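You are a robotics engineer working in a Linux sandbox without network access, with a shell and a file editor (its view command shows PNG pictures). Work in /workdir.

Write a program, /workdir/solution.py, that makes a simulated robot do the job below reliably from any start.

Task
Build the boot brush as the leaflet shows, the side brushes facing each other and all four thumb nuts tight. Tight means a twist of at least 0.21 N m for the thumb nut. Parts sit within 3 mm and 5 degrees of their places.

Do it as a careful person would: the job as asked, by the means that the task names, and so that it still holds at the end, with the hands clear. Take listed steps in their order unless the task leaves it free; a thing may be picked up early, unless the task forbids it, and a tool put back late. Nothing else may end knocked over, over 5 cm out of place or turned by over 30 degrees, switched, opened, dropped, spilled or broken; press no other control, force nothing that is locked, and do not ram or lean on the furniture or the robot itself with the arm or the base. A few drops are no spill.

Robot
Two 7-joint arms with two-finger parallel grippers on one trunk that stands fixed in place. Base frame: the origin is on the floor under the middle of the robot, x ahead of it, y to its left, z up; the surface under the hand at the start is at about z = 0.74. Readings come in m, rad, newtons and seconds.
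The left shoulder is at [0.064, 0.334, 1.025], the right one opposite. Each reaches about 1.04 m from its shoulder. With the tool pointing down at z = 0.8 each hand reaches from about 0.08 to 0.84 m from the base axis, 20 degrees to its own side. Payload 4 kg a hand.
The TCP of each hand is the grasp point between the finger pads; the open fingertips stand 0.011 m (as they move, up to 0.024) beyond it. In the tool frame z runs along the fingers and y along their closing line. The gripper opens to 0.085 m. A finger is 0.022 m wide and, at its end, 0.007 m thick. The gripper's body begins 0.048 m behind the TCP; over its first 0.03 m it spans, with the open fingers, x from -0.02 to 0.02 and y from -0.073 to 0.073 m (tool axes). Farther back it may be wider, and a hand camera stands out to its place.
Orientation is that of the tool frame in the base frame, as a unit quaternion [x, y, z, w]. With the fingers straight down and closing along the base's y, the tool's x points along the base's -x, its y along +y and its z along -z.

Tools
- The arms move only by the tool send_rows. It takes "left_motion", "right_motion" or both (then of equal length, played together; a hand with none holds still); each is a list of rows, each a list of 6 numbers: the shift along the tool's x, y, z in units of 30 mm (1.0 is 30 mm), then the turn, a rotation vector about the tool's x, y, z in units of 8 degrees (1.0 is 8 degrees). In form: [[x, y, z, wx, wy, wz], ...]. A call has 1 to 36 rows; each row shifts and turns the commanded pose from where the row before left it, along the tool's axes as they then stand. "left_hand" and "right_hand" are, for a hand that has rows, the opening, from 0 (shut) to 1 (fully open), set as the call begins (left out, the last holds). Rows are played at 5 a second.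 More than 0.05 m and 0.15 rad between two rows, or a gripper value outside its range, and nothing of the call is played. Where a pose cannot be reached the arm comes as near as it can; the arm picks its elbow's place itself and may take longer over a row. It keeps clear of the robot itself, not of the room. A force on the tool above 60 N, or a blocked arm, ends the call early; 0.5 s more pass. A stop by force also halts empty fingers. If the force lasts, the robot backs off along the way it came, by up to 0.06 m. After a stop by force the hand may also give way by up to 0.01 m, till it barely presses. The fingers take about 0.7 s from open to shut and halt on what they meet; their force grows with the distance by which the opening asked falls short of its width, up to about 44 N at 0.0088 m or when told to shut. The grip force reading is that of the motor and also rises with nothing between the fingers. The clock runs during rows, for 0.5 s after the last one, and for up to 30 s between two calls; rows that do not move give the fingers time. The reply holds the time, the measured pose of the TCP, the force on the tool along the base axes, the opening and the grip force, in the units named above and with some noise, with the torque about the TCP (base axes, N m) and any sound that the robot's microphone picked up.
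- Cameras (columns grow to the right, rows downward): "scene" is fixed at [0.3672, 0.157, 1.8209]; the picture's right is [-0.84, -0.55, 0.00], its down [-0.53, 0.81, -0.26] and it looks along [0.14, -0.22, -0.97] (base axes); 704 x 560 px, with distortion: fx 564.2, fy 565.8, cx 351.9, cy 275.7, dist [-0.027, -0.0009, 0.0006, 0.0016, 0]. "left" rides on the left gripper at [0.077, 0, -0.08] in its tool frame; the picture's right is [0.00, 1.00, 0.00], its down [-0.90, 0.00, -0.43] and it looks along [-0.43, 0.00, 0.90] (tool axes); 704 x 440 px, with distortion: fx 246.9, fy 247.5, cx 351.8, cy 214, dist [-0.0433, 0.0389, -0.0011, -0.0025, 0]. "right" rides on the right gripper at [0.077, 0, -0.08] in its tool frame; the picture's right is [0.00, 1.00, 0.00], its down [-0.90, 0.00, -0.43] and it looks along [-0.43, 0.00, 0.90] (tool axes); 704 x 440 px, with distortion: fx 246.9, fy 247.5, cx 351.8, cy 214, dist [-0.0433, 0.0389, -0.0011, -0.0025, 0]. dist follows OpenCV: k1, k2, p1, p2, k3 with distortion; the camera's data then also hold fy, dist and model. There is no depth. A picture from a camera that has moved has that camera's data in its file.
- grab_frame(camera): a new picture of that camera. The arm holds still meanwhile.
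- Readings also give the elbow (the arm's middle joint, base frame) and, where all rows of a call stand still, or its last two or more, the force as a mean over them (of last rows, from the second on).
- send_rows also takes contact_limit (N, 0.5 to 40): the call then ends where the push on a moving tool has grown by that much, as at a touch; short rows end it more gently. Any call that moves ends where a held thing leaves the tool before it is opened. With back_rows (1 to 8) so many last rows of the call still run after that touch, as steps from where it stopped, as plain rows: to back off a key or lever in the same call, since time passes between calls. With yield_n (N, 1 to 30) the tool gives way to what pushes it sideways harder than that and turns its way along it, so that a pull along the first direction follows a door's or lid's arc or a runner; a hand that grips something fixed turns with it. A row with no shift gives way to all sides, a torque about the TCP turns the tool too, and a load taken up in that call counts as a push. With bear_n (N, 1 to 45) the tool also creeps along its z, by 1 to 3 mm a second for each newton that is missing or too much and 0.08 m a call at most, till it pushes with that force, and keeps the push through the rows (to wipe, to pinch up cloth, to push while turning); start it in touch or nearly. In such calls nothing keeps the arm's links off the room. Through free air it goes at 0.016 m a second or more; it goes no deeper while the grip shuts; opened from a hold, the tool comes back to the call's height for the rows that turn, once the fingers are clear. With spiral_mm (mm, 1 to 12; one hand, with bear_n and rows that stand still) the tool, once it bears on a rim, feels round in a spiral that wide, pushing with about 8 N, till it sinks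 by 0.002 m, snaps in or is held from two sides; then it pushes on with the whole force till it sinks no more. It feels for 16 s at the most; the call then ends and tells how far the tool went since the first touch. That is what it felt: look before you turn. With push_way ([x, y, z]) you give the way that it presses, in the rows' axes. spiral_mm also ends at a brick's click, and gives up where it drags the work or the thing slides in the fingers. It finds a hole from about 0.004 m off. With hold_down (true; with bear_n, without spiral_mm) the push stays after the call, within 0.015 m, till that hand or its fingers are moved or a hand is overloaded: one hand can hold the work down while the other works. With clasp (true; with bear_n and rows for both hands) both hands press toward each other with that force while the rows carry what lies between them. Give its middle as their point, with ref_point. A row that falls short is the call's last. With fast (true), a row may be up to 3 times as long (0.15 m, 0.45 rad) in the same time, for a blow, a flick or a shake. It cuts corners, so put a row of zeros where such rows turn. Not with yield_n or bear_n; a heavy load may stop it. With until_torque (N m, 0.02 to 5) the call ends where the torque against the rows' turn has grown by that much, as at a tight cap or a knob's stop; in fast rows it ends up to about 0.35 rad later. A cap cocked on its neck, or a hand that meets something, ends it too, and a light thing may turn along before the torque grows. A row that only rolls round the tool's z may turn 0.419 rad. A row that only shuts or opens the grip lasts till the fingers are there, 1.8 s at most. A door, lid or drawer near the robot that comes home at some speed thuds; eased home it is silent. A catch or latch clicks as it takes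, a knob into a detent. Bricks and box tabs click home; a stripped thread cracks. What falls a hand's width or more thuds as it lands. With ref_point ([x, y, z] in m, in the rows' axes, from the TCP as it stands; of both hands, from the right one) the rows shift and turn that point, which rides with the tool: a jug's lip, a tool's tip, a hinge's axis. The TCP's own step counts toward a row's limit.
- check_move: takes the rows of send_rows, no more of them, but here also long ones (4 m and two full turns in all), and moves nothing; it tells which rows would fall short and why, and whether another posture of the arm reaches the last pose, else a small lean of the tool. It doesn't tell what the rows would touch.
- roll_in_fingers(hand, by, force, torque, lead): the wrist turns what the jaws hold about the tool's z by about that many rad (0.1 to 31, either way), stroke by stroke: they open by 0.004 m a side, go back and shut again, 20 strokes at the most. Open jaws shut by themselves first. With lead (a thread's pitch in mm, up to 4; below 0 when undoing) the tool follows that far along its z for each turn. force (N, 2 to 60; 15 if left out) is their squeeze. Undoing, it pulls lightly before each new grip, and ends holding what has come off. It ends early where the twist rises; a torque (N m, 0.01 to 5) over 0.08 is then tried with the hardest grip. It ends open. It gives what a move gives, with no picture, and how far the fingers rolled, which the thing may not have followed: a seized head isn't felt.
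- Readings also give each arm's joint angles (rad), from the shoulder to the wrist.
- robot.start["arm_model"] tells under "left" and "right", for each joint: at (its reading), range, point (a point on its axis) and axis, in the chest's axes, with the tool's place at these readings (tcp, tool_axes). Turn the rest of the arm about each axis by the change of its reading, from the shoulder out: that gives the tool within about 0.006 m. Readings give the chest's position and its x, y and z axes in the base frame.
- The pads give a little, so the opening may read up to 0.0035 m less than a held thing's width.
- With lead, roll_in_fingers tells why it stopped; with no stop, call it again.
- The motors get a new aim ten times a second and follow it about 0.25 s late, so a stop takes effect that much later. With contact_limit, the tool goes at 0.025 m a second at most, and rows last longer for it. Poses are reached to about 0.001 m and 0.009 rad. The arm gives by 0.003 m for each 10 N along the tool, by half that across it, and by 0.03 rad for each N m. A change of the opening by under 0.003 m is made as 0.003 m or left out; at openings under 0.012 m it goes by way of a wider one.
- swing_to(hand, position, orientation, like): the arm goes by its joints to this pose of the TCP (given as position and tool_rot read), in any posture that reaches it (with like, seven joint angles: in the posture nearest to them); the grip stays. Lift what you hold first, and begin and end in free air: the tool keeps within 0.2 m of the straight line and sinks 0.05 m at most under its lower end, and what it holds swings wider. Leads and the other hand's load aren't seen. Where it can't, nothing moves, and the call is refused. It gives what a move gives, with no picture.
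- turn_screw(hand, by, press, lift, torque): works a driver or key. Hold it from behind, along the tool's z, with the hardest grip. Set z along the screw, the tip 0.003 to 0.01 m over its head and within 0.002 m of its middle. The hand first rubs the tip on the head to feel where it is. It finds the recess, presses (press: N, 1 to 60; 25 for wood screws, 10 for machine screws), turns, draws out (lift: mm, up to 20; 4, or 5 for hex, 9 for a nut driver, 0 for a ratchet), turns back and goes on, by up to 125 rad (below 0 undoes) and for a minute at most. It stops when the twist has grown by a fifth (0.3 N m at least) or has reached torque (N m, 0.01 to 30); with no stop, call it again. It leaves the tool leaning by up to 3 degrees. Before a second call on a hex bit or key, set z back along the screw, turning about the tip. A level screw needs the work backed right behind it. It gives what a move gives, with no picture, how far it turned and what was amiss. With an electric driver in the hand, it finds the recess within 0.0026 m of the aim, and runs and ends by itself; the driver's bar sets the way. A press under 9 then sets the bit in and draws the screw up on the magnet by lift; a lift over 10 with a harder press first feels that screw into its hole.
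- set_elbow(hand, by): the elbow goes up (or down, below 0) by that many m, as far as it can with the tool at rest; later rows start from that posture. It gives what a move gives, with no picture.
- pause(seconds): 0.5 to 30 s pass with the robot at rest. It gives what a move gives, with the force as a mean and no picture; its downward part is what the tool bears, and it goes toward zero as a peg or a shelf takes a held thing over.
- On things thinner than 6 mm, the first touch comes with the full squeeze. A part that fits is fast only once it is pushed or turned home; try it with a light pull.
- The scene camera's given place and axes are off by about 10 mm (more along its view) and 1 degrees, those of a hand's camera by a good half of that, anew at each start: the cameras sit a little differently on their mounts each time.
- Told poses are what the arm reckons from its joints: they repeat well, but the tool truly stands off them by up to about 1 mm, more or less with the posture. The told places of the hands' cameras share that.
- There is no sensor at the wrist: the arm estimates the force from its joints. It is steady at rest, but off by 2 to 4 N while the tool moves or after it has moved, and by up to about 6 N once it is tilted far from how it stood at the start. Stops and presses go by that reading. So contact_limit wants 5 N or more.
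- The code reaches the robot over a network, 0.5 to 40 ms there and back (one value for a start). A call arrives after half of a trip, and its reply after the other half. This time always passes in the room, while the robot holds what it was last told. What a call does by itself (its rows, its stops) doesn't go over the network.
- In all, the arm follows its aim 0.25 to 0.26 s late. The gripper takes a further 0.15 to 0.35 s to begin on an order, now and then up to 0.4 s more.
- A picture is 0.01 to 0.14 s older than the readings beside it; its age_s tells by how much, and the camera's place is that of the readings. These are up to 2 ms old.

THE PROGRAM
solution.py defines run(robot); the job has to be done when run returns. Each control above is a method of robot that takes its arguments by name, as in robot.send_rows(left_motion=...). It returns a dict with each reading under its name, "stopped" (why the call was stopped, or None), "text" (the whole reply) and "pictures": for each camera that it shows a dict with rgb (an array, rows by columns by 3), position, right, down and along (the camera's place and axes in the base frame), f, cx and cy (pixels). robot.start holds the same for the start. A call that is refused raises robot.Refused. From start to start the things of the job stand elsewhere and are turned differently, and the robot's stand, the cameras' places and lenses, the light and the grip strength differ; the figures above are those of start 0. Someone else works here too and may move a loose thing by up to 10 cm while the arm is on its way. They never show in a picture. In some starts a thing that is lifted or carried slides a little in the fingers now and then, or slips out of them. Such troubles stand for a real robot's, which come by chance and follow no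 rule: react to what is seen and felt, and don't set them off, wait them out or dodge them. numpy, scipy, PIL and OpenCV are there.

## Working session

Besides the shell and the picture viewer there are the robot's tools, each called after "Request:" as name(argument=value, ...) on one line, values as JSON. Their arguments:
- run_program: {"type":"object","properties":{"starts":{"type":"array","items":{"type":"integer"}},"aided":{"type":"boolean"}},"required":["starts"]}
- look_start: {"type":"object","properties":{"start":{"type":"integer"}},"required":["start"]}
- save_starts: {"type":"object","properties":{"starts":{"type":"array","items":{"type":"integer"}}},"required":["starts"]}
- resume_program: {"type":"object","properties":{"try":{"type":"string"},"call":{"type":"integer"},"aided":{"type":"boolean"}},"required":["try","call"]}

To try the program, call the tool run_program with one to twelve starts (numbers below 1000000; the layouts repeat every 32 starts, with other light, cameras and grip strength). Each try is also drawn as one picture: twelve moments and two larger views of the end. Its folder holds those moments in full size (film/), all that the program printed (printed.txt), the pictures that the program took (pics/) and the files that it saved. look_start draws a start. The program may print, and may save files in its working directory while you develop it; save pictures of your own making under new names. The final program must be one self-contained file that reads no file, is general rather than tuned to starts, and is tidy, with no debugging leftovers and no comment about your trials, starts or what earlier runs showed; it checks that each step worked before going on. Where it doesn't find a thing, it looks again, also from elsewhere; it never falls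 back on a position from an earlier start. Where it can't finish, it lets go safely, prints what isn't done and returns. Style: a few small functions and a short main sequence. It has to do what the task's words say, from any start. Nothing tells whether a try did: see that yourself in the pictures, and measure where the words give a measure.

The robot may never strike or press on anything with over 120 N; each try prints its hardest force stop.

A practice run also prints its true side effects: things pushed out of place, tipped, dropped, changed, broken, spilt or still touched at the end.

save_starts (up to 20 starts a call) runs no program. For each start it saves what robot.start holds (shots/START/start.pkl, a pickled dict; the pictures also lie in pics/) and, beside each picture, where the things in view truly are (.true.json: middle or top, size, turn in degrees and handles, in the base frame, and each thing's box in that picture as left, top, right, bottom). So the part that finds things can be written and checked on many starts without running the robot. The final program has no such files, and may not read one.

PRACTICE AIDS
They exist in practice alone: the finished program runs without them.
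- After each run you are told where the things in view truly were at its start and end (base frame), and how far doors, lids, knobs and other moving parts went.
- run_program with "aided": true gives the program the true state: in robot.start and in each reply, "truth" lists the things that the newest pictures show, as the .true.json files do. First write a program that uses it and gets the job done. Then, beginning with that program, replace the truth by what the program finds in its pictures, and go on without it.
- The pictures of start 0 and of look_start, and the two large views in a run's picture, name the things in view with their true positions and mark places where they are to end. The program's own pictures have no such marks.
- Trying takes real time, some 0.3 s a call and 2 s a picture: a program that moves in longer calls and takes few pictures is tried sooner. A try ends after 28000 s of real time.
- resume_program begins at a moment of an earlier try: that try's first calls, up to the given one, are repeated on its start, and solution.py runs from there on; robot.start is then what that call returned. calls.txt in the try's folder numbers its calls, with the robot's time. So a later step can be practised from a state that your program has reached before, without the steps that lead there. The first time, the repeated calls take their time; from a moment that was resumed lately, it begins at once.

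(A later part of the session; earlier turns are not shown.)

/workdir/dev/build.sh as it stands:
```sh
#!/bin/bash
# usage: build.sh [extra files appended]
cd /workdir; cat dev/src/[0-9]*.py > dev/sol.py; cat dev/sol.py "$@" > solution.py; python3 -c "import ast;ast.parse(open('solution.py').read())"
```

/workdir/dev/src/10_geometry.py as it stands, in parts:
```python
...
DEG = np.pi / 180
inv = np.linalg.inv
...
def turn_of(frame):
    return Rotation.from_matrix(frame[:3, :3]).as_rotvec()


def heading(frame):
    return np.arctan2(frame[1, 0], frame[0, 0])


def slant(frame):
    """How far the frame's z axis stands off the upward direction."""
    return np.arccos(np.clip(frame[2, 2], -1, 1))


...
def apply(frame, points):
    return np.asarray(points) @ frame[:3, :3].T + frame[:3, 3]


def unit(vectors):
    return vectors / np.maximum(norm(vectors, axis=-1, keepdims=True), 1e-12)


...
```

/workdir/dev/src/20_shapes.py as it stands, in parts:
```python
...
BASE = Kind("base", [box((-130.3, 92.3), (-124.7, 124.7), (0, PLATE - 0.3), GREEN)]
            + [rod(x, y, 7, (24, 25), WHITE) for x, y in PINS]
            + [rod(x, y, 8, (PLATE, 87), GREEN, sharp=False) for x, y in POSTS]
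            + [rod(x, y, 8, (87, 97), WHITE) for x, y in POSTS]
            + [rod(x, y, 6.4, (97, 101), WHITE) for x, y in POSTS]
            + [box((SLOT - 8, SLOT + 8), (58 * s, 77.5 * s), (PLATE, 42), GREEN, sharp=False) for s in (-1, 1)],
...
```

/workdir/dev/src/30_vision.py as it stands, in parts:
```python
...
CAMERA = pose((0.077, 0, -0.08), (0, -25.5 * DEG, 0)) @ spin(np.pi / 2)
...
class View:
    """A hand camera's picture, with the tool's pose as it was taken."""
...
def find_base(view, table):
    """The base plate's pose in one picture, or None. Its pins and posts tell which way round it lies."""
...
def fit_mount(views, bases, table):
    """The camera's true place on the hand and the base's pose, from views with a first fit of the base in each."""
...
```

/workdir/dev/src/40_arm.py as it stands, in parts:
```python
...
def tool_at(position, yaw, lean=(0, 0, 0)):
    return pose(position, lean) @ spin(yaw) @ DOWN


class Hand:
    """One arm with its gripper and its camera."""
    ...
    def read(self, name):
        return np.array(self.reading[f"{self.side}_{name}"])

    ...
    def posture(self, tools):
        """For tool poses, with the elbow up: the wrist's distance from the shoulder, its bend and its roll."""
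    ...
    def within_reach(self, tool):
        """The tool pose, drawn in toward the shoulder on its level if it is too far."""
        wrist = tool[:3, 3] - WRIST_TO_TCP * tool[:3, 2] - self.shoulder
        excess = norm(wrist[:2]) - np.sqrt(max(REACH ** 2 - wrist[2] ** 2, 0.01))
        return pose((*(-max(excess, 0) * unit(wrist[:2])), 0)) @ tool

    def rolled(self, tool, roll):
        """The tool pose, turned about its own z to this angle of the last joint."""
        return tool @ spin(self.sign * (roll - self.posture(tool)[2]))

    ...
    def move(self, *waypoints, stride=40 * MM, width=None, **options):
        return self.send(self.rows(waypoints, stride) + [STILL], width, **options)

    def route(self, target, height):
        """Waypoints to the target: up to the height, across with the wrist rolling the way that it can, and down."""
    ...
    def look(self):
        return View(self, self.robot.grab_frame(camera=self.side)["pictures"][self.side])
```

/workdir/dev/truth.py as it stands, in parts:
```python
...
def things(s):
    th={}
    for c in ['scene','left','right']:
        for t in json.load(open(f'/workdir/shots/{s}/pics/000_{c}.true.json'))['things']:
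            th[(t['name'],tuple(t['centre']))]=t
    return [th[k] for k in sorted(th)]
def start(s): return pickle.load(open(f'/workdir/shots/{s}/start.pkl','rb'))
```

```bash
cd /workdir; cat dev/src/10_geometry.py dev/src/20_shapes.py
```

```text
"""Builds the boot brush as its leaflet shows: sole brushes, mud bar, spacers, side brushes, thumb nuts.

Things are found by fitting their shapes to the hand cameras' pictures, after each camera has been
calibrated on the base plate. Poses are 4 x 4 matrices in metres; shapes are written in millimetres.
"""
from dataclasses import dataclass, field
from itertools import product

import cv2
import numpy as np
from scipy.spatial.transform import Rotation

MM = 0.001
DEG = np.pi / 180
inv = np.linalg.inv
norm = np.linalg.norm


class Setback(Exception):
    """A step did not work; it may be tried again after a new look."""


# ---------------------------------------------------------------- geometry

def pose(position=(0, 0, 0), turn=(0, 0, 0)):
    """The pose with this position and this rotation vector."""
    matrix = np.eye(4)
    matrix[:3, :3] = cv2.Rodrigues(np.array(turn, float))[0]
    matrix[:3, 3] = position
    return matrix


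def spin(angle):
    return pose(turn=(0, 0, angle))


def raised(frame, height):
    return pose((0, 0, height)) @ frame


def turn_of(frame):
    return Rotation.from_matrix(frame[:3, :3]).as_rotvec()


def heading(frame):
    return np.arctan2(frame[1, 0], frame[0, 0])


def slant(frame):
    """How far the frame's z axis stands off the upward direction."""
    return np.arccos(np.clip(frame[2, 2], -1, 1))


def wrap(angle):
    return (angle + np.pi) % (2 * np.pi) - np.pi


def apply(frame, points):
    return np.asarray(points) @ frame[:3, :3].T + frame[:3, 3]


def unit(vectors):
    return vectors / np.maximum(norm(vectors, axis=-1, keepdims=True), 1e-12)


def nudged(frame, step, pivot):
    """The frame after a shift and a turn (six numbers) along the axes of the pivot."""
    return pivot @ pose(step[:3], step[3:]) @ inv(pivot) @ frame


DOWN = pose(turn=(0, np.pi, 0))


# ---------------------------------------------------------------- shapes

UNSEEN, BLUE, GREEN, WOOD, RUST, BLACK, WHITE, BRASS, STEEL, HOLE = range(10)


class Solid:
    """A convex upright prism of one colour. A HOLE is only the mouth of a bore."""

    def __init__(self, outline, low, high, colour, sharp=True):
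        outline = np.asarray(outline, float)
        self.colour = colour
        bottom, top = (np.c_[outline, np.full(len(outline), z)] * MM for z in (low, high))
        self.corners = np.r_[bottom, top]
        up = np.array([0, 0, 1.0])
        sides = unit(np.cross(np.roll(top, -1, 0) - top, up))
        self.normals = np.r_[sides, [up, -up]]
        self.offsets = np.r_[(sides * top).sum(1), high * MM, -low * MM]
        self.edges = []
        for k in range(len(outline) if sharp else 0):
            following = (k + 1) % len(outline)
            self.add_edge(top[k], top[following], sides[k], up, crease=True)
            if high > low:
                self.add_edge(bottom[k], bottom[following], sides[k], -up, crease=False)
                self.add_edge(bottom[k], top[k], sides[k], sides[k - 1], crease=False)

    def add_edge(self, start, end, face, other_face, crease):
        """Samples an edge: point, direction, both faces' normals, colour, whether it shows as a crease."""
        length = norm(end - start)
        count = int(np.clip(length / (2.5 * MM), 1, 24))
        for share in (np.arange(count) + 0.5) / count:
            self.edges.append(np.r_[start + share * (end - start), (end - start) / length,
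                                    face, other_face, self.colour, crease])

    def hides(self, points, eye):
        """Which of the points this solid hides from the eye."""
        depth = self.offsets - 0.2 * MM - points @ self.normals.T
        rate = (eye - points) @ self.normals.T
        crossing = depth / np.where(abs(rate) < 1e-12, 1e-12, rate)
        enter = np.where(rate < 0, crossing, 0).max(1)
        leave = np.where(rate >= 0, crossing, 1).min(1)
        return np.maximum(enter, 0) < np.minimum(leave, 1)


def box(xs, ys, zs, colour=BLACK, sharp=True):
    (x0, x1), (y0, y1) = sorted(xs), sorted(ys)
    return Solid([(x0, y0), (x1, y0), (x1, y1), (x0, y1)], *zs, colour, sharp)


def rod(x, y, diameter, zs, colour, sharp=True):
    angles = np.linspace(0, 2 * np.pi, 12 if diameter < 12 else 32, endpoint=False)
    radius = diameter / 2 / np.cos(angles[1] / 2)
    return Solid(np.c_[x + radius * np.cos(angles), y + radius * np.sin(angles)], *zs, colour, sharp)


def bore(x, y, diameter, z):
    return rod(x, y, diameter, (z, z), HOLE)


@dataclass(eq=False)
class Kind:
    """A kind of thing. Its frame lies under its middle, x along its length; the fingers close along y."""
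    name: str
    solids: list
    colour: int                 # the colour that gives it away
    period: float               # it looks the same after this turn about z; 0 if it is round
    count: int = 1
    sides: tuple = (0, 0)       # y of the faces that the fingers take
    tip_height: float = 0       # of the fingertips over its underside
    grip_offsets: tuple = (0,)  # where along x it may be taken
    entry: float = 0            # how far it slides down its pins, posts or slots

    def __post_init__(self):
        self.edges = np.array([edge for solid in self.solids for edge in solid.edges])
        self.corners = np.concatenate([solid.corners for solid in self.solids])
        self.middle = (self.corners.min(0) + self.corners.max(0)) / 2
        self.size = np.ptp(self.corners, axis=0)
        self.width = (self.sides[1] - self.sides[0]) * MM


PLATE = 12
PINS = list(product((-62, 0, 62), (-36, 36)))
POSTS = list(product((-66.6, 53.4), (-100, 100)))
SLOT = -114.2

BASE = Kind("base", [box((-130.3, 92.3), (-124.7, 124.7), (0, PLATE - 0.3), GREEN)]
            + [rod(x, y, 7, (24, 25), WHITE) for x, y in PINS]
            + [rod(x, y, 8, (PLATE, 87), GREEN, sharp=False) for x, y in POSTS]
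            + [rod(x, y, 8, (87, 97), WHITE) for x, y in POSTS]
            + [rod(x, y, 6.4, (97, 101), WHITE) for x, y in POSTS]
            + [box((SLOT - 8, SLOT + 8), (58 * s, 77.5 * s), (PLATE, 42), GREEN, sharp=False) for s in (-1, 1)],
            GREEN, 2 * np.pi)
SOLE = Kind("sole brush", [box((-55, 55), (-18, 18), (0, 14), WOOD),
                           box((-53, 53), (-16, 16), (14, 38), BLACK, sharp=False)],
            BLACK, np.pi, 3, (-18, 18), 3, (0, -15, 15), 14)
BAR = Kind("mud bar", [box((-70, 70), (-2, 2), (0, 46), STEEL)], STEEL, np.pi, 1, (-2, 2), 26, (0, -20, 20, -40, 40), 30)
BLOCK = Kind("bar block", [box((-35, 35), (-20, 20), (0, 8), WOOD), box((-35, 35), (-8, 8), (8, 26), WOOD)], WOOD, np.pi)
SPACER = Kind("spacer", [rod(0, 0, 22, (0, 35), WHITE), bore(0, 0, 9.5, 35)], WHITE, 0, 4, (-11, 11), 22, (0,), 89)
SIDE = Kind("side brush", [box((-85, 85), (-12.5, 12.5), (0, 40), WOOD),
                           box((-78, 78), (12.5, 42), (4, 36), RUST, sharp=False),
                           bore(-60, 0, 9.5, 40), bore(60, 0, 9.5, 40)],
            RUST, 2 * np.pi, 2, (-12.5, 42.5), 18, (0, -20, 20), 54)
NUT = Kind("thumb nut", [rod(0, 0, 30, (0, 17), BRASS), bore(0, 0, 9, 17)], BRASS, 0, 4, (-15, 15), 4, (0,), 14)


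def fingertip(width):
    """How far the fingertips stand beyond the TCP at this opening."""
    return np.sqrt((57.1 * MM) ** 2 - (width / 2 - 4.9 * MM) ** 2) - 31.8 * MM


def gripper(width):
    """The hand at this opening, as boxes in the tool frame."""
    half, tip = width / 2 / MM, fingertip(width) / MM
    solids = [box((-20, 20), (-66, 66), (-78, -48), sharp=False),
              box((-38, 38), (-48, 48), (-150, -70), sharp=False)]
    for s in (-1, 1):
        solids += [box((-11, 11), (s * half, s * (half + 8)), (tip - 20, tip), sharp=False),
                   box((-13, 13), (s * half, s * (half + 16)), (tip - 42, tip - 20), sharp=False),
                   box((-20, 20), (s * (half * 0.6 + 5), s * (half + 33)), (-60, tip - 38), sharp=False)]
    return solids


@dataclass(eq=False)
class Thing:
    kind: Kind
    pose: np.ndarray

    @property
    def middle(self):
        return apply(self.pose, self.kind.middle)
```

```bash
cd /workdir; cat dev/src/30_vision.py
```

```text
# ---------------------------------------------------------------- vision

CAMERA = pose((0.077, 0, -0.08), (0, -25.5 * DEG, 0)) @ spin(np.pi / 2)
ON_TABLE = np.array([10 * MM, 10 * MM, 0, 0, 0, 10 * DEG])


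def agreement_table():
    """How well each seen colour (column) speaks for a shape's colour (row)."""
    table = np.full((HOLE + 1, HOLE + 1), -1.0)
    np.fill_diagonal(table, 1)
    for drawn, seen, value in [(BLACK, WOOD, 0.5), (BLACK, WHITE, 0), (BLACK, BLUE, -0.4), (BLACK, RUST, 0),
                               (RUST, WOOD, 0.2), (RUST, BLACK, 0.5), (RUST, BLUE, -0.4), (RUST, WHITE, 0),
                               (WOOD, WHITE, 0.2), (WOOD, RUST, 0), (WOOD, BLACK, -0.3), (WOOD, BRASS, -0.3),
                               (GREEN, BLACK, 0.3), (GREEN, WHITE, 0), (BRASS, BLACK, 0), (BRASS, WOOD, 0),
                               (BRASS, RUST, 0), (WHITE, WOOD, -0.3), (STEEL, WHITE, 1), (STEEL, BLUE, -0.2)]:
        table[drawn, seen] = value
    table[HOLE] = 0.5
    table[HOLE, [BLUE, GREEN]] = 0
    table[:, UNSEEN] = table[UNSEEN] = 0
    return table


AGREEMENT = agreement_table()


def colours_of(rgb):
    """Names each pixel's colour. The blue table is the reference for light and colour cast."""
    logs = np.log(cv2.GaussianBlur(rgb.astype(np.float32), (0, 0), 0.7) + 8)
    red, green, blue = logs.transpose(2, 0, 1)
    tones = np.dstack([red - blue, green - (red + blue) / 2, logs.mean(2)])
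    lit = tones[tones[..., 2] > np.percentile(tones[..., 2], 45)]
    table = np.median(lit[lit[:, 0] < np.percentile(lit[:, 0], 4) + 0.1], axis=0)
    warm, greenish, light = (tones - table).transpose(2, 0, 1)
    rules = [((light < -1.35) & (warm < 1), BLACK),
             ((warm > 0.5) & (greenish > 0.06 + 0.08 * warm), BRASS),
             ((warm < 0.5) & (greenish > 0.05) & (light < 0), GREEN),
             (warm < 0.15, BLUE), (warm < 0.48, WHITE), (warm < 1, WOOD)]
    return np.select(*zip(*rules), RUST).astype(np.uint8)


class View:
    """A hand camera's picture, with the tool's pose as it was taken."""

    def __init__(self, hand, picture):
        self.hand, self.rgb = hand, picture["rgb"].astype(np.float32)
        self.focal = np.array([picture["f"], picture["fy"]])
        self.centre = np.array([picture["cx"], picture["cy"]])
        self.lens = np.array(picture["dist"], float)
        axes = Rotation.from_matrix(np.c_[picture["right"], picture["down"], picture["along"]])
        self.tool = pose(hand.pose[:3, 3], axes.as_rotvec()) @ pose(turn=-turn_of(CAMERA))
        self.colours = colours_of(picture["rgb"])
        self.fingers = gripper(hand.width)

    @property
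    def camera(self):
        return self.tool @ self.hand.mount

    def distort(self, flat):
        k1, k2, p1, p2, k3 = self.lens
        x, y = flat.T
        r = np.minimum(x * x + y * y, 2.5)
        gain = 1 + r * (k1 + r * (k2 + r * k3))
        return np.c_[x * gain + 2 * p1 * x * y + p2 * (r + 2 * x * x), y * gain + 2 * p2 * x * y + p1 * (r + 2 * y * y)]

    def pixels(self, local):
        """The pixels of points that are given in the camera's frame."""
        flat = np.clip(local[:, :2] / np.maximum(local[:, 2:], 5 * MM), -8, 8)
        return self.distort(flat) * self.focal + self.centre

    def project(self, points):
        return self.pixels(apply(inv(self.camera), points))

    def on_level(self, pixels, z):
        """Where the rays of these pixels meet the height z."""
        seen = (np.asarray(pixels, float) - self.centre) / self.focal
        flat = seen.copy()
        for _ in range(15):
            flat += 0.7 * (seen - self.distort(flat))
        rays = np.c_[flat, np.ones(len(flat))] @ self.camera[:3, :3].T
        eye = self.camera[:3, 3]
        return eye + rays * ((z - eye[2]) / np.minimum(rays[:, 2:], -0.05))

    def draw(self, solids, frame):
        """The solids' colours as the camera would see them, and the window of the picture that they lie in."""
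        local = apply(inv(self.camera) @ frame, np.concatenate([solid.corners for solid in solids]))
        pixels, ranges = self.pixels(local), norm(local, axis=1)
        limits = self.colours.shape[::-1]
        low = np.clip(pixels.min(0) - 6, 0, np.subtract(limits, 1)).astype(int)
        high = np.clip(pixels.max(0) + 7, low + 1, limits).astype(int)
        drawing = np.zeros((high - low)[::-1], np.uint8)
        ends = np.cumsum([len(solid.corners) for solid in solids])
        spans = [(slice(end - len(solid.corners), end), solid.colour) for end, solid in zip(ends, solids)]
        for span, colour in sorted(spans, key=lambda item: -ranges[item[0]].max()):
            cv2.fillConvexPoly(drawing, cv2.convexHull(((pixels[span] - low) * 16).astype(np.int32)), colour, shift=4)
        return drawing, (slice(low[1], high[1]), slice(low[0], high[0]))

    def without(self, things=(), margin=2):
        """The picture's colours, with the fingers and these things made UNSEEN."""
        cover = np.zeros_like(self.colours)
        for solids, frame in [(self.fingers, self.tool)] + [(thing.kind.solids, thing.pose) for thing in things]:
            drawing, window = self.draw(solids, frame)
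            cover[window] |= drawing
        return np.where(cv2.dilate(cover, np.ones((2 * margin + 1,) * 2, np.uint8)) > 0, UNSEEN, self.colours)


def match_colours(view, colours, kind, frame, steps, pivot, rounds=4):
    """Moves the shape, by ever smaller multiples of the steps, to where its colours agree best with the picture."""
    def score(trial):
        drawing, window = view.draw(kind.solids, trial)
        return AGREEMENT[drawing, colours[window]].sum() * norm(apply(trial, kind.middle) - view.camera[:3, 3]) ** 1.5

    best, offset = score(frame), np.zeros(6)
    for scale in 0.5 ** np.arange(rounds):
        for _ in range(6):
            before = best
            for step, sign in product(steps, (scale, -scale)):
                value = score(nudged(frame, offset + sign * step, pivot))
                if value > best:
                    best, offset = value, offset + sign * step
            if best == before:
                break
    return nudged(frame, offset, pivot), best


def likeness(view, colours, kind, frame):
    """The shape's agreement with the picture (up to 1), the share of it that is seen, and the share of ground round it."""
    drawing, window = view.draw(kind.solids, frame)
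    seen = colours[window]
    inside = (drawing > 0) & (seen != UNSEEN)
    near, far = (cv2.dilate(drawing, np.ones((size, size), np.uint8)) > 0 for size in (5, 11))
    ring = seen[far & ~near & (seen != UNSEEN)]
    whole = cv2.contourArea(cv2.convexHull(view.project(apply(frame, kind.corners)).astype(np.float32)))
    return (AGREEMENT[drawing, seen].sum() / max(inside.sum(), 1), inside.sum() / max(whole, 1),
            np.isin(ring, (BLUE, GREEN)).sum() / max(len(ring), 1))


def edges_in_sight(view, kind, frame, others):
    """The samples of the shape's edges that show in the picture, their pixels and their outward directions there."""
    eye = apply(inv(frame), view.camera[:3, 3])
    edges = kind.edges
    facing = [((eye - edges[:, :3]) * edges[:, k:k + 3]).sum(1) > 0 for k in (6, 9)]
    shows = (facing[0] != facing[1]) | (facing[0] & (edges[:, 13] > 0))
    edges = edges[np.where(edges[:, 12] == HOLE, facing[1], shows)]
    for solids, place in [(kind.solids, frame), (view.fingers, view.tool)] + [(o.kind.solids, o.pose) for o in others]:
        into = inv(place) @ frame
        for solid in solids:
            if solid.colour != HOLE and len(edges):
                edges = edges[~solid.hides(apply(into, edges[:, :3]), apply(into, eye))]
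    pixels = view.project(apply(frame, edges[:, :3]))
    along = unit(view.project(apply(frame, edges[:, :3] + 0.2 * MM * edges[:, 3:6])) - pixels)
    inside = ((pixels > 8) & (pixels < np.subtract(view.colours.shape[::-1], 9))).all(1)
    return edges[inside], pixels[inside], (along[:, ::-1] * (1, -1))[inside]


def seek_edges(view, pixels, normals, reach):
    """How far off, along its normal, the picture's edge lies from each pixel, and how clear that edge is."""
    offsets = np.arange(-reach - 2, reach + 2.01, 0.25)
    profile = 0
    for aside in (-0.8, 0, 0.8):
        spots = (pixels + aside * normals[:, ::-1] * (1, -1))[:, None] + offsets[:, None] * normals[:, None]
        profile = profile + cv2.remap(view.rgb, spots.astype(np.float32), None, cv2.INTER_CUBIC) / 3
    slope, offsets = norm(profile[:, 4:] - profile[:, :-4], axis=2), offsets[2:-2]
    peaks = (slope >= np.roll(slope, 1, 1)) & (slope >= np.roll(slope, -1, 1)) & (abs(offsets) <= reach)
    merit = np.where(peaks, np.sqrt(slope) * np.exp(-0.7 * (offsets / reach) ** 2), 0)
    best = merit.argmax(1)
    strength = np.where(merit.max(1) > 0, slope[np.arange(len(best)), best], 0)
    weights = np.maximum(slope - 0.7 * strength[:, None], 0) * (abs(offsets - offsets[best, None]) <= 1.25)
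    return weights @ offsets / np.maximum(weights.sum(1), 1e-9), np.clip((strength - 3) / 12, 0, 1)


def edge_pairs(view, kind, frame, others, reach):
    """Points on the shape's edges, the pixels where they are found, the normals there, and weights."""
    edges, pixels, normals = edges_in_sight(view, kind, frame, others)
    offsets, weights = seek_edges(view, pixels, normals, reach) if len(edges) else (np.zeros(0), np.zeros(0))
    return edges[:, :3], pixels + offsets[:, None] * normals, normals, weights


def solve(misses, weights, guess, spread, tolerance):
    """Robust least squares over the pixel misses; the spread says how far each unknown may be from zero."""
    free = np.flatnonzero(spread)
    for _ in range(4):
        miss = misses(guess)
        slopes = np.array([(misses(guess + 1e-5 * np.eye(len(guess))[k]) - miss) / 1e-5 for k in free])
        trust = weights / (1 + (miss / tolerance) ** 2) ** 2
        prior = 1 / spread[free] ** 2
        guess = guess.copy()
        guess[free] -= np.linalg.solve((slopes * trust) @ slopes.T + np.diag(prior),
                                       (slopes * trust) @ miss + prior * guess[free])
    return guess


def fit_edges(view, kind, frame, spread=ON_TABLE, pivot=None, others=(), reaches=(4, 2.5, 1.5)):
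    """Fits the shape's edges to the picture. Gives its pose and the share of its edges that are found in place."""
    pivot = pose(frame[:3, 3]) if pivot is None else pivot
    step, to_camera = np.zeros(6), inv(view.camera)
    for reach in reaches:
        points, found, normals, weights = edge_pairs(view, kind, nudged(frame, step, pivot), others, reach)
        if len(points) < 8:
            return frame, 0.0

        def misses(trial):
            return ((view.pixels(apply(to_camera @ nudged(frame, trial, pivot), points)) - found) * normals).sum(1)

        step = solve(misses, weights, step, spread, 0.6 * reach)
    return nudged(frame, step, pivot), np.mean((abs(misses(step)) < 0.8) & (weights > 0.2))


def table_steps(kind):
    steps = np.diag([6 * MM, 6 * MM, 0, 0, 0, 8 * DEG])
    return steps[[0, 1, 5] if kind.period else [0, 1]]


def blobs(view, colours, kind, z):
    """The middles, at height z, of the patches of this kind's colour that are large enough, largest first."""
    metres = (view.camera[2, 3] - z) / view.focal[0]
    gap = np.ones((1 + 2 * int(3 * MM / metres),) * 2, np.uint8)
    mask = cv2.morphologyEx((colours == kind.colour).astype(np.uint8), cv2.MORPH_CLOSE, gap)
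    mask = cv2.morphologyEx(mask, cv2.MORPH_OPEN, gap)
    found = []
    for outline in cv2.findContours(mask, cv2.RETR_EXTERNAL, cv2.CHAIN_APPROX_SIMPLE)[0]:
        points = view.on_level(outline[:, 0], z)[:, :2].astype(np.float32)
        moments = cv2.moments(points[:, None])
        if 0.2 < moments["m00"] / np.prod(kind.size[:2]) < 12:
            found.append((moments["m00"], np.array([moments["m10"], moments["m01"]]) / moments["m00"]))
    return [middle for _, middle in sorted(found, key=lambda item: -item[0])]


def match_at(view, colours, kind, middle, rest):
    """The best pose of a shape that lies near this place in the given resting pose, at any heading."""
    trials = []
    for angle in np.arange(0, kind.period, 20 * DEG) if kind.period else [0]:
        frame = spin(angle) @ rest
        frame[:2, 3] += middle - apply(frame, kind.middle)[:2]
        trials.append(match_colours(view, colours, kind, frame, table_steps(kind), pose((*middle, 0)), rounds=1))
    best = sorted(trials, key=lambda trial: -trial[1])[:2]
    refined = [match_colours(view, colours, kind, frame, table_steps(kind), pose(apply(frame, kind.middle)))
               for frame, _ in best]
    return max(refined, key=lambda trial: trial[1])[0]


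def find_base(view, table):
    """The base plate's pose in one picture, or None. Its pins and posts tell which way round it lies."""
    colours = view.without(margin=12)
    loose = np.array([10 * MM, 10 * MM, 6 * MM, 0.7 * DEG, 0.7 * DEG, 5 * DEG])
    for middle in blobs(view, colours, BASE, table + PLATE * MM)[:1]:
        rough = match_at(view, colours, BASE, middle, pose((0, 0, table)))
        pivot = pose(apply(rough, BASE.middle))
        fits = []
        for angle in np.arange(4) * np.pi / 2:
            frame = pivot @ spin(angle) @ inv(pivot) @ rough
            frame = match_colours(view, colours, BASE, frame, table_steps(BASE), pivot)[0]
            fits.append(fit_edges(view, BASE, frame, loose, reaches=(6, 4, 2.5, 1.5)))
        fits.sort(key=lambda fit: -fit[1])
        if fits[0][1] > max(0.5, fits[1][1] + 0.08):
            return fits[0][0]
    return None


def fit_mount(views, bases, table):
    """The camera's true place on the hand and the base's pose, from views with a first fit of the base in each."""
    hand = views[0].hand
    base = pose((*bases[0][:2, 3], table)) @ spin(heading(bases[0]))
    spread = np.r_[[8 * MM] * 3, [0.7 * DEG] * 3, 30 * MM, 30 * MM, 0.5 * MM, 0, 0, 5 * DEG]
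    step, told = np.zeros(12), hand.mount

    def misses(trial):
        mount, frame = told @ pose(trial[:3], trial[3:6]), base @ pose(trial[6:9], trial[9:])
        return np.concatenate([((view.pixels(apply(inv(view.tool @ mount) @ frame, points)) - found) * normals).sum(1)
                               for view, (points, found, normals, _) in zip(views, pairs)])

    pairs = [edge_pairs(view, BASE, frame, (), 1.5) for view, frame in zip(views, bases)]
    for tolerance in (30, 5, 1.5, 1):
        step = solve(misses, np.concatenate([pair[3] for pair in pairs]), step, spread, tolerance)
    return told @ pose(step[:3], step[3:6]), base @ pose(step[6:9], step[9:]), np.median(abs(misses(step)))
```

```bash
cd /workdir; cat dev/src/40_arm.py; cat dev/off.py dev/truth.py dev/mont.py dev/t7.py
```

```text
# ---------------------------------------------------------------- arms

UPPER_ARM, FOREARM, WRIST_TO_TCP = 0.4208, 0.3144, 0.3095
REACH = 0.727
FULL_OPENING = 0.085
STILL = [0.0] * 6


def lean_of(tool):
    """The rotation vector that leans a tool from straight down to how it stands."""
    axis = np.cross((0, 0, -1), tool[:3, 2])
    return unit(axis) * np.arccos(np.clip(-tool[2, 2], -1, 1))


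def yaw_of(tool):
    return heading(pose(turn=-lean_of(tool)) @ tool @ DOWN)


def tool_at(position, yaw, lean=(0, 0, 0)):
    return pose(position, lean) @ spin(yaw) @ DOWN


class Hand:
    """One arm with its gripper and its camera."""

    def __init__(self, robot, side):
        self.robot, self.side, self.reading = robot, side, robot.start
        self.sign = 1 if side == "left" else -1
        point = robot.start["arm_model"][side]["point"]
        self.shoulder = np.add(robot.start["chest position"], (*point[0][:2], point[1][2]))
        self.mount = CAMERA

    def read(self, name):
        return np.array(self.reading[f"{self.side}_{name}"])

    @property
    def pose(self):
        return pose(self.read("position"), Rotation.from_quat(self.read("tool_rot")).as_rotvec())

    @property
    def width(self):
        return float(self.read("width"))

    def posture(self, tools):
        """For tool poses, with the elbow up: the wrist's distance from the shoulder, its bend and its roll."""
        along, across = tools[..., :3, 2], tools[..., :3, 0]
        wrist = tools[..., :3, 3] - WRIST_TO_TCP * along - self.shoulder
        distance, outward = norm(wrist, axis=-1, keepdims=True), unit(wrist)
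        upward = unit((0, 0, 1) - outward * outward[..., 2:])
        cosine = np.clip((distance ** 2 + FOREARM ** 2 - UPPER_ARM ** 2) / (2 * distance * FOREARM), -1, 1)
        forearm = outward * cosine - upward * np.sqrt(1 - cosine ** 2)
        roll = np.arctan2((forearm * np.cross(along, across)).sum(-1), (forearm * across).sum(-1))
        return distance[..., 0], np.arccos(np.clip((forearm * along).sum(-1), -1, 1)), -self.sign * roll

    def reaches(self, tools):
        """Which of these tool poses the arm takes with room left in its joints."""
        distance, bend, roll = self.posture(tools)
        ahead = tools[..., 0, 3] - WRIST_TO_TCP * tools[..., 0, 2]
        return ((0.32 < distance) & (distance < REACH) & (ahead > 0.27) & (0.4 < bend) & (bend < 1.85)
                & (-2.1 < roll) & (roll < 2.7))

    def within_reach(self, tool):
        """The tool pose, drawn in toward the shoulder on its level if it is too far."""
        wrist = tool[:3, 3] - WRIST_TO_TCP * tool[:3, 2] - self.shoulder
        excess = norm(wrist[:2]) - np.sqrt(max(REACH ** 2 - wrist[2] ** 2, 0.01))
        return pose((*(-max(excess, 0) * unit(wrist[:2])), 0)) @ tool

    def rolled(self, tool, roll):
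        """The tool pose, turned about its own z to this angle of the last joint."""
        return tool @ spin(self.sign * (roll - self.posture(tool)[2]))

    def send(self, rows, width=None, **options):
        """Plays the rows and tells why they were stopped, if they were."""
        if width is not None:
            options[f"{self.side}_hand"] = float(np.clip(width / FULL_OPENING, 0, 1))
        for first in range(0, len(rows), 36):
            self.reading = self.robot.send_rows(**{f"{self.side}_motion": rows[first:first + 36]}, **options)
            if self.reading["stopped"]:
                break
        return self.reading["stopped"]

    def rows(self, waypoints, stride=40 * MM):
        """Rows that lead in straight lines from where the tool is through the waypoints."""
        rows, here = [], self.pose
        for target in waypoints:
            shift, turn = target[:3, 3] - here[:3, 3], turn_of(inv(here) @ target)
            count = int(max(1, np.ceil(norm(shift) / stride), np.ceil(norm(turn) / 0.14)))
            for _ in range(count):
                local = here[:3, :3].T @ shift / count
                rows.append([*map(float, local / (30 * MM)), *map(float, turn / count / (8 * DEG))])
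                here = here @ pose(local, turn / count)
        return rows

    def move(self, *waypoints, stride=40 * MM, width=None, **options):
        return self.send(self.rows(waypoints, stride) + [STILL], width, **options)

    def route(self, target, height):
        """Waypoints to the target: up to the height, across with the wrist rolling the way that it can, and down."""
        ends = [self.within_reach(raised(tool, max(height - tool[2, 3], 0))) for tool in (self.pose, target)]
        wrists = [tool[:3, 3] - WRIST_TO_TCP * tool[:3, 2] for tool in ends]
        bearings = [np.arctan2(*(wrist - self.shoulder)[1::-1]) for wrist in wrists]
        expected = bearings[1] - bearings[0] - self.sign * (self.posture(ends[1])[2] - self.read("joint angles")[6])
        turn = expected + wrap(yaw_of(ends[1]) - yaw_of(ends[0]) - expected)
        leans = [lean_of(tool) for tool in ends]
        count = int(1 + max(norm(ends[1][:3, 3] - ends[0][:3, 3]) / (36 * MM), (abs(turn) + norm(leans[1] - leans[0])) / 0.135))
        across = []
        for share in np.arange(1, count) / count:
            tool = tool_at((0, 0, 0), yaw_of(ends[0]) + share * turn, leans[0] + share * (leans[1] - leans[0]))
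            tool[:3, 3] = wrists[0] + share * (wrists[1] - wrists[0]) + WRIST_TO_TCP * tool[:3, 2]
            tool[2, 3] = ends[0][2, 3] + share * (ends[1][2, 3] - ends[0][2, 3])
            across.append(self.within_reach(tool))
        return [ends[0], *across, ends[1], target]

    def look(self):
        return View(self, self.robot.grab_frame(camera=self.side)["pictures"][self.side])


import sys,pickle,time; sys.path.insert(0,'/workdir/dev')
import numpy as np, cv2
from sol import *
import sol
from mont import mont
from truth import things as true_things, start
np.set_printoptions(precision=4, suppress=True, linewidth=200)
class Rob:
    def __init__(s,st): s.start=st
def overlay(view,things,sc=2,others=True,gr=False,win=None):
    im=cv2.resize(view.rgb.astype(np.uint8),None,fx=sc,fy=sc,interpolation=cv2.INTER_CUBIC)
    if gr:
        cs=cv2.findContours(cv2.resize((view.without(margin=0)==0).astype(np.uint8),None,fx=sc,fy=sc,interpolation=cv2.INTER_NEAREST),cv2.RETR_LIST,cv2.CHAIN_APPROX_NONE)[0]; cv2.drawContours(im,cs,-1,(255,255,0),1)
    for t in things:
        e,p,n=edges_in_sight(view,t.kind,t.pose,[o for o in things if o is not t] if others else [])
        for q in p: cv2.circle(im,tuple((((q+.5)*sc-.5)*16).astype(int)),12 if sc<4 else 20,(255,0,0),-1,cv2.LINE_AA,4)
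    if win is not None:
        c,r=win; x,y=((np.array(c)+.5)*sc).astype(int); r=np.broadcast_to(r,2)
        im=cv2.copyMakeBorder(im,2000,2000,2000,2000,cv2.BORDER_CONSTANT)[2000+y-r[1]:2000+y+r[1],2000+x-r[0]:2000+x+r[0]]
    return im
PAL=np.array([[90,0,90],[60,100,200],[0,140,0],[230,180,120],[200,60,0],[0,0,0],[255,255,255],[255,230,0],[128,128,128],[50,50,50]],np.uint8)
import json,pickle,numpy as np
def things(s):
    th={}
    for c in ['scene','left','right']:
        for t in json.load(open(f'/workdir/shots/{s}/pics/000_{c}.true.json'))['things']:
            th[(t['name'],tuple(t['centre']))]=t
    return [th[k] for k in sorted(th)]
def start(s): return pickle.load(open(f'/workdir/shots/{s}/start.pkl','rb'))
import sys,pickle,numpy as np,cv2
from PIL import Image
def mont(ims,cols,out,sc=1.0,labels=None):
    ims=[cv2.resize(np.ascontiguousarray(i),None,fx=sc,fy=sc,interpolation=cv2.INTER_AREA if sc<1 else cv2.INTER_CUBIC) if sc!=1 else np.array(i) for i in ims]
    h=max(i.shape[0] for i in ims); w=max(i.shape[1] for i in ims)
    rows=(len(ims)+cols-1)//cols
    W=np.zeros((rows*h,cols*w,3),np.uint8)
    for k,i in enumerate(ims):
        if i.ndim==2: i=np.dstack([i]*3)
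        i=np.ascontiguousarray(i)
        if labels is not None: cv2.putText(i,str(labels[k]),(4,16),0,0.55,(255,255,0),1,cv2.LINE_AA)
        W[(k//cols)*h:(k//cols)*h+i.shape[0],(k%cols)*w:(k%cols)*w+i.shape[1]]=i
    Image.fromarray(W).save(out)
from off import *
bad=[];ims=[]
for s in range(32):
    st=start(s); tb=[t for t in true_things(s) if t['name'].startswith('boot')][0]; line=f'{s} '
    for side in ('left','right'):
        h=Hand(Rob(st),side); v=View(h,st['pictures'][side]); t=time.time(); b=find_base(v,0.74)
        line+=' roll %.2f/%.2f bend %.2f/%.2f '%(h.posture(h.pose)[2],h.read('joint angles')[6],h.posture(h.pose)[1],h.read('joint angles')[5]) if s<2 else ''
        line+=('   None            ' if b is None else '  %5.1f %5.1f %5.1f'%(*((apply(b,BASE.middle)[:2]-tb['centre'][:2])*1000),np.degrees(wrap(heading(b)-np.radians(tb['yaw']+90)))))+' %.1fs'%(time.time()-t)
        if s in(2,11,13,29) and side=='right': ims+=[overlay(v,[Thing(BASE,b)] if b is not None else [],1,gr=True),PAL[v.without()]]
    print(line)
mont(ims,2,'/workdir/pics/a.png',0.9)
```

View /workdir/start0/pics/000_scene.png

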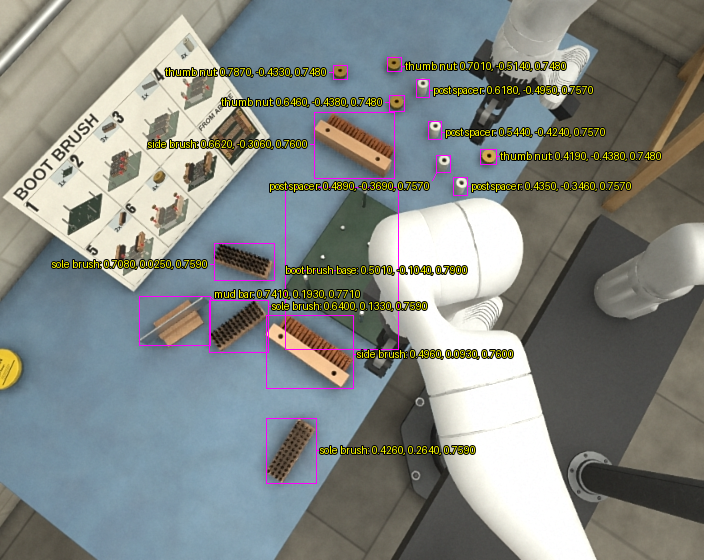

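```bash
cd /workdir; python3 - <<'E'
import sys; sys.path.insert(0,'dev')
from truth import *
for t in things(0): print(t)
s=start(0); print(s.keys()); print(s['text'][:1500])
E
cat runs/008_start0/calls.txt | head -20; cat dev/explib.py
```

```text
{'name': 'boot brush base', 'centre': [0.501, -0.104, 0.79], 'size': [0.25, 0.223, 0.101], 'yaw': -89.0, 'tilt': 0, 'foot_top_z': [0.74, 0.841], 'box': [398, 111, 600, 251]}
{'name': 'mud bar', 'centre': [0.741, 0.193, 0.771], 'size': [0.14, 0.004, 0.046], 'yaw': -111.0, 'tilt': 0, 'foot_top_z': [0.748, 0.794], 'box': [561, 281, 642, 318]}
{'name': 'post spacer', 'centre': [0.435, -0.346, 0.757], 'size': [0.022, 0.022, 0.035], 'yaw': -158.0, 'tilt': 0, 'foot_top_z': [0.74, 0.775], 'box': [324, 135, 340, 155]}
{'name': 'post spacer', 'centre': [0.489, -0.369, 0.757], 'size': [0.022, 0.022, 0.035], 'yaw': 11.0, 'tilt': 0, 'foot_top_z': [0.74, 0.775], 'box': [311, 170, 327, 190]}
{'name': 'post spacer', 'centre': [0.544, -0.424, 0.757], 'size': [0.022, 0.022, 0.035], 'yaw': 162.0, 'tilt': 0, 'foot_top_z': [0.74, 0.775], 'box': [280, 201, 297, 221]}
{'name': 'post spacer', 'centre': [0.618, -0.495, 0.757], 'size': [0.022, 0.022, 0.035], 'yaw': 11.0, 'tilt': 0, 'foot_top_z': [0.74, 0.775], 'box': [246, 237, 264, 256]}
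{'name': 'side brush', 'centre': [0.496, 0.093, 0.76], 'size': [0.055, 0.17, 0.04], 'yaw': -90.0, 'tilt': 0, 'foot_top_z': [0.74, 0.78], 'box': [557, 124, 666, 234]}
{'name': 'side brush', 'centre': [0.662, -0.306, 0.76], 'size': [0.055, 0.17, 0.04], 'yaw': -89.0, 'tilt': 0, 'foot_top_z': [0.74, 0.78], 'box': [341, 222, 372, 305]}
{'name': 'sole brush', 'centre': [0.426, 0.264, 0.759], 'size': [0.11, 0.036, 0.039], 'yaw': -88.0, 'tilt': 0, 'foot_top_z': [0.74, 0.779], 'box': [687, 97, 916, 150]}
{'name': 'sole brush', 'centre': [0.64, 0.133, 0.759], 'size': [0.11, 0.036, 0.039], 'yaw': -108.0, 'tilt': 0, 'foot_top_z': [0.74, 0.779], 'box': [547, 235, 625, 275]}
{'name': 'sole brush', 'centre': [0.708, 0.025, 0.759], 'size': [0.11, 0.036, 0.039], 'yaw': -165.0, 'tilt': 0, 'foot_top_z': [0.74, 0.779], 'box': [503, 253, 533, 308]}
{'name': 'thumb nut', 'centre': [0.419, -0.438, 0.748], 'size': [0.03, 0.03, 0.017], 'yaw': 122.0, 'tilt': 0, 'foot_top_z': [0.74, 0.757], 'box': [260, 124, 283, 145]}
{'name': 'thumb nut', 'centre': [0.646, -0.438, 0.748], 'size': [0.03, 0.03, 0.017], 'yaw': 176.0, 'tilt': 0, 'foot_top_z': [0.74, 0.757], 'box': [280, 249, 297, 265]}
{'name': 'thumb nut', 'centre': [0.701, -0.514, 0.748], 'size': [0.03, 0.03, 0.017], 'yaw': -31.0, 'tilt': 0, 'foot_top_z': [0.74, 0.757], 'box': [246, 271, 263, 286]}
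{'name': 'thumb nut', 'centre': [0.787, -0.433, 0.748], 'size': [0.03, 0.03, 0.017], 'yaw': -120.0, 'tilt': 0, 'foot_top_z': [0.74, 0.757], 'box': [291, 303, 305, 316]}
dict_keys(['stopped', 'text', 'time', 'left_position', 'left_tool_rot', 'left_force', 'left_torque', 'left_width', 'left_grasp_force', 'left_joint angles', 'left_elbow', 'right_position', 'right_tool_rot', 'right_force', 'right_torque', 'right_width', 'right_grasp_force', 'right_joint angles', 'right_elbow', 'chest position', 'chest axes', 'pictures', 'arm_model'])
time: 0.0
left_position: [0.3753, 0.0288, 1.1267]
left_tool_rot: [-0.001, 1.0, 0.0, 0.0]
left_force: [0.0, 0.0, 0.0]
left_torque: [0.0, 0.0, 0.0]
left_width: 0.0851
left_grasp_force: 0.1
left_joint angles: [0.749, 0.293, -0.017, 1.25, 0.005, 1.597, 2.377]
left_elbow: [0.1528, 0.2509, 1.4281]
right_position: [0.4344, -0.327, 1.063]
right_tool_rot: [0.0, 1.0, 0.0, 0.0]
right_force: [0.0, 0.0, 0.0]
right_torque: [0.0, 0.0, 0.0]
right_width: 0.0851
right_grasp_force: 0.0
right_joint angles: [-0.929, 0.635, -1.618, 1.599, 0.634, 1.576, 2.443]
right_elbow: [0.197, -0.5329, 1.367]
chest position: [0.0001, -0.0001, 1.0248]
chest axes: [[1.0, 0.0004, 0.0], [-0.0004, 1.0, 0.0], [0.0, 0.0, 1.0]]
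1 3.2 s send_rows
2 6.2 s send_rows
3 7.7 s send_rows
4 10.0 s send_rows
5 11.5 s send_rows
6 13.4 s send_rows
7 15.3 s send_rows
8 17.2 s send_rows
9 19.1 s send_rows
10 20.0 s send_rows
11 22.6 s send_rows
12 24.6 s send_rows
import numpy as np, pickle
from scipy.spatial.transform import Rotation as Rot
np.set_printoptions(precision=4, suppress=True, linewidth=200)
DOWN = np.diag([-1., 1, -1])
def Rz(a): return Rot.from_rotvec([0,0,a]).as_matrix()
def ori(yaw=0, tilt=0):
    # yaw about z (deg), tilt: fingers lean toward +x (deg) before yaw
    return Rz(np.radians(yaw)) @ Rot.from_rotvec([0,-np.radians(tilt),0]).as_matrix() @ DOWN
class Arm:
    def __init__(s, robot, name, st):
        s.r=robot; s.n=name; s.st=st
    @property
    def p(s): return np.array(s.st['last'][s.n+'_position'])
    @property
    def R(s): return Rot.from_quat(s.st['last'][s.n+'_tool_rot']).as_matrix()
    def rows(s,p,R,step=0.04,astep=0.14):
        p0,R0=s.p,s.R
        rv=Rot.from_matrix(R0.T@R).as_rotvec()
        n=int(max(1,np.ceil(np.linalg.norm(p-p0)/step),np.ceil(np.linalg.norm(rv)/astep)))
        out=[];Rc=R0
        for i in range(n):
            out.append([float(v) for v in np.r_[Rc.T@(p-p0)/n/0.03, rv/n/np.radians(8)]])
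            Rc=Rc@Rot.from_rotvec(rv/n).as_matrix()
        return out
    def send(s,rows,hand=None,**kw):
        if hand is not None: kw[s.n+'_hand']=hand
        kw[s.n+'_motion']=rows
        r=s.r.send_rows(**kw); s.st['last']=r
        return r
    def go(s,p,R=None,hand=None,step=0.04,**kw):
        p=np.array(p,float)
        if R is None: R=s.R
        rows=s.rows(p,R,step)
        for i in range(0,len(rows),36):
            r=s.send(rows[i:i+36],hand,**kw)
        print(s.n,'go',p,'err',(s.p-p)*1000,np.degrees(Rot.from_matrix(s.R@R.T).as_rotvec()),'F',r[s.n+'_force'],'w',r[s.n+'_width'],r['stopped'],'t',r['time'])
        return r
    def snap(s,name=None):
        r=s.r.grab_frame(camera=s.n)
        if name: pickle.dump(r,open(name+'.pkl','wb'))
        return r
    def cam_at(s,c,R,**kw):
        return s.go(np.array(c)-R@np.array([0.077,0,-0.08]),R,**kw)
def mk(robot):
    st={'last':robot.start}
    return Arm(robot,'left',st),Arm(robot,'right',st)
def look(A,target,dist,yaw,tilt,name=None,off=(0,0)):
    R=ori(yaw,tilt)
    al=R@np.array([-0.43,0,0.903])
    dn=R@np.array([-0.903,0,-0.43]); rt=R@np.array([0,1.,0])
    c=np.array(target)-al*dist-dn*off[1]-rt*off[0]
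    A.cam_at(c,R)
    print('   q',A.st['last'][A.n+'_joint angles'],'tcp',A.p)
    r=A.snap(); A.st.setdefault('pics',[]).append((name,A.n,A.p,A.R,r['pictures'][A.n]))
def dump(A): pickle.dump(A.st['pics'],open('pics.pkl','wb'))
```

```bash
cd /workdir; df -h . | tail -1; ls runs/008_start0 runs/008_start0/pics runs/005_start0/pics | head -40; cat runs/005_start0/pics/$(ls runs/005_start0/pics | grep json | sed -n 4p)
cat > dev/dbg.py <<'E'
# ---- development harness (not part of the final program)
import pickle, time as _time, traceback as _tb
np.set_printoptions(precision=4, suppress=True, linewidth=200)
_LOG = []
_NOTE = {}
_view_init = View.__init__
def _logged(self, hand, picture, *a, **k):
    _view_init(self, hand, picture, *a, **k)
    import sys
    fr = sys._getframe(1); names = []
    while fr and len(names) < 4:
        names.append(fr.f_code.co_name); fr = fr.f_back
    self.index = len(_LOG)
    _LOG.append(dict(side=hand.side, reading={k: v for k, v in hand.reading.items() if k not in ('pictures', 'arm_model', 'text', 'truth')},
                     picture={k: v for k, v in picture.items() if k != 'rgb'}, png=cv2.imencode('.webp', picture['rgb'], [cv2.IMWRITE_WEBP_QUALITY, 101])[1].tobytes(),
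                     mount=hand.mount.copy(), where='<'.join(names), note=dict(_NOTE), truth=_NOTE.get('truth')))
View.__init__ = _logged
def dump():
    pickle.dump(_LOG, open('views.pkl', 'wb'))
def mm(x): return np.round(np.asarray(x) * 1000, 2)
def show(T): return f"{mm(T[:3,3])} h{np.degrees(heading(T)):.2f} s{np.degrees(slant(T)):.2f}"
def delta(A, B):
    D = inv(A) @ B
    return f"{mm(D[:3,3])} {np.round(np.degrees(turn_of(D)),2)}"
E
cat > dev/e1.py <<'E'
TABLE = 0.74
def park(hand):
    t = tool_at((0.42, hand.sign*0.45, 1.05), np.pi)
    t = hand.rolled(t, 0.3)
    go(hand, t, 1.05)
def go(hand, t, height, **k):
    st = hand.move(*hand.route(t, height), **k)
    print(hand.side, 'go', mm(t[:3,3]), 'err', delta(t, hand.pose), 'q', hand.read('joint angles'), 'post', np.round(hand.posture(hand.pose),2), 'elb', hand.read('elbow'), st, 't', hand.reading['time'])
def calibrate(hand, base):
    mid = apply(base, BASE.middle)
    above = hand.within_reach(tool_at((*mid[:2], TABLE+0.17), 0))
    views = []
    rolls = (2.5, 1.0, -0.5, -2.0)
    for roll in rolls:
        go(hand, hand.rolled(above, roll), TABLE+0.17); views.append(hand.look())
    out = unit(np.r_[mid[:2]-hand.shoulder[:2], 0])
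    for roll in (-2.0, 0.0, 2.0):
        t = tool_at((*(mid[:2]-0.08*out[:2]), TABLE+0.17), 0, np.cross(out, (0,0,1))*25*DEG)
        t = hand.rolled(hand.within_reach(t), roll)
        go(hand, t, TABLE+0.17); views.append(hand.look())
    bases = [find_base(v, TABLE) for v in views]
    for b in bases: print(None if b is None else show(b))
    good = [k for k,b in enumerate(bases) if b is not None]
    mount, frame, miss = fit_mount([views[k] for k in good], [bases[k] for k in good], TABLE)
    print('mount', delta(CAMERA, mount), show(frame), miss)
    hand.mount = mount
    return frame
def closeups(hand, things):
    for name, centre, dist, rolls in things:
        for roll in rolls:
            t = hand.rolled(hand.within_reach(tool_at((*centre[:2], TABLE+dist), 0)), roll)
            go(hand, t, TABLE+0.13); _NOTE['n']=name; hand.look()
def run(robot):
    try:
        L, R = Hand(robot,'left'), Hand(robot,'right')
        base = [b for b in (find_base(View(h, robot.start['pictures'][h.side]), TABLE) for h in (L,R)) if b is not None][0]
        park(L); b = calibrate(R, base)
        closeups(R, [('side',(0.662,-0.306),0.075,(-1.5,0,1.5,2.7)),('nut',(0.646,-0.438),0.05,(0,2)),('spacer',(0.544,-0.424),0.06,(0,2))])
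        park(R); b = calibrate(L, base)
        closeups(L, [('bar',(0.741,0.193),0.085,(-1.5,0,1.5,2.7)),('sole',(0.426,0.264),0.07,(-1.5,0,1.5,2.7)),('side',(0.496,0.093),0.075,(-1.5,0,1.5))])
        park(L)
    finally: dump()
E
dev/build.sh dev/dbg.py dev/e1.py
```

```text
/dev/vda        252G  1.6G   80G   2% /
runs/005_start0/pics:
000_left.json
000_left.png
000_right.json
000_right.png
000_scene.json
000_scene.png
004_right.json
004_right.png
006_right.json
006_right.png
008_right.json
008_right.png
010_right.json
010_right.png
013_right.json
013_right.png
015_right.json
015_right.png
017_right.json
017_right.png
019_right.json
019_right.png
021_right.json
021_right.png
023_right.json
023_right.png
025_right.json
025_right.png
028_right.json
028_right.png
030_right.json
030_right.png
033_right.json
033_right.png
037_right.json
037_right.png
040_right.json
040_right.png
043_right.json
{"position": [0.5285, -0.1038, 1.0913], "right": [0.0007, 1.0, 0.0022], "down": [1.0, -0.0007, 0.0078], "along": [0.0078, 0.0022, -1.0], "f": 246.9, "cx": 351.8, "cy": 214.0, "fy": 247.5, "dist": [-0.0433, 0.0389, -0.0011, -0.0025, 0], "model": "radial", "age_s": 0.042}
```

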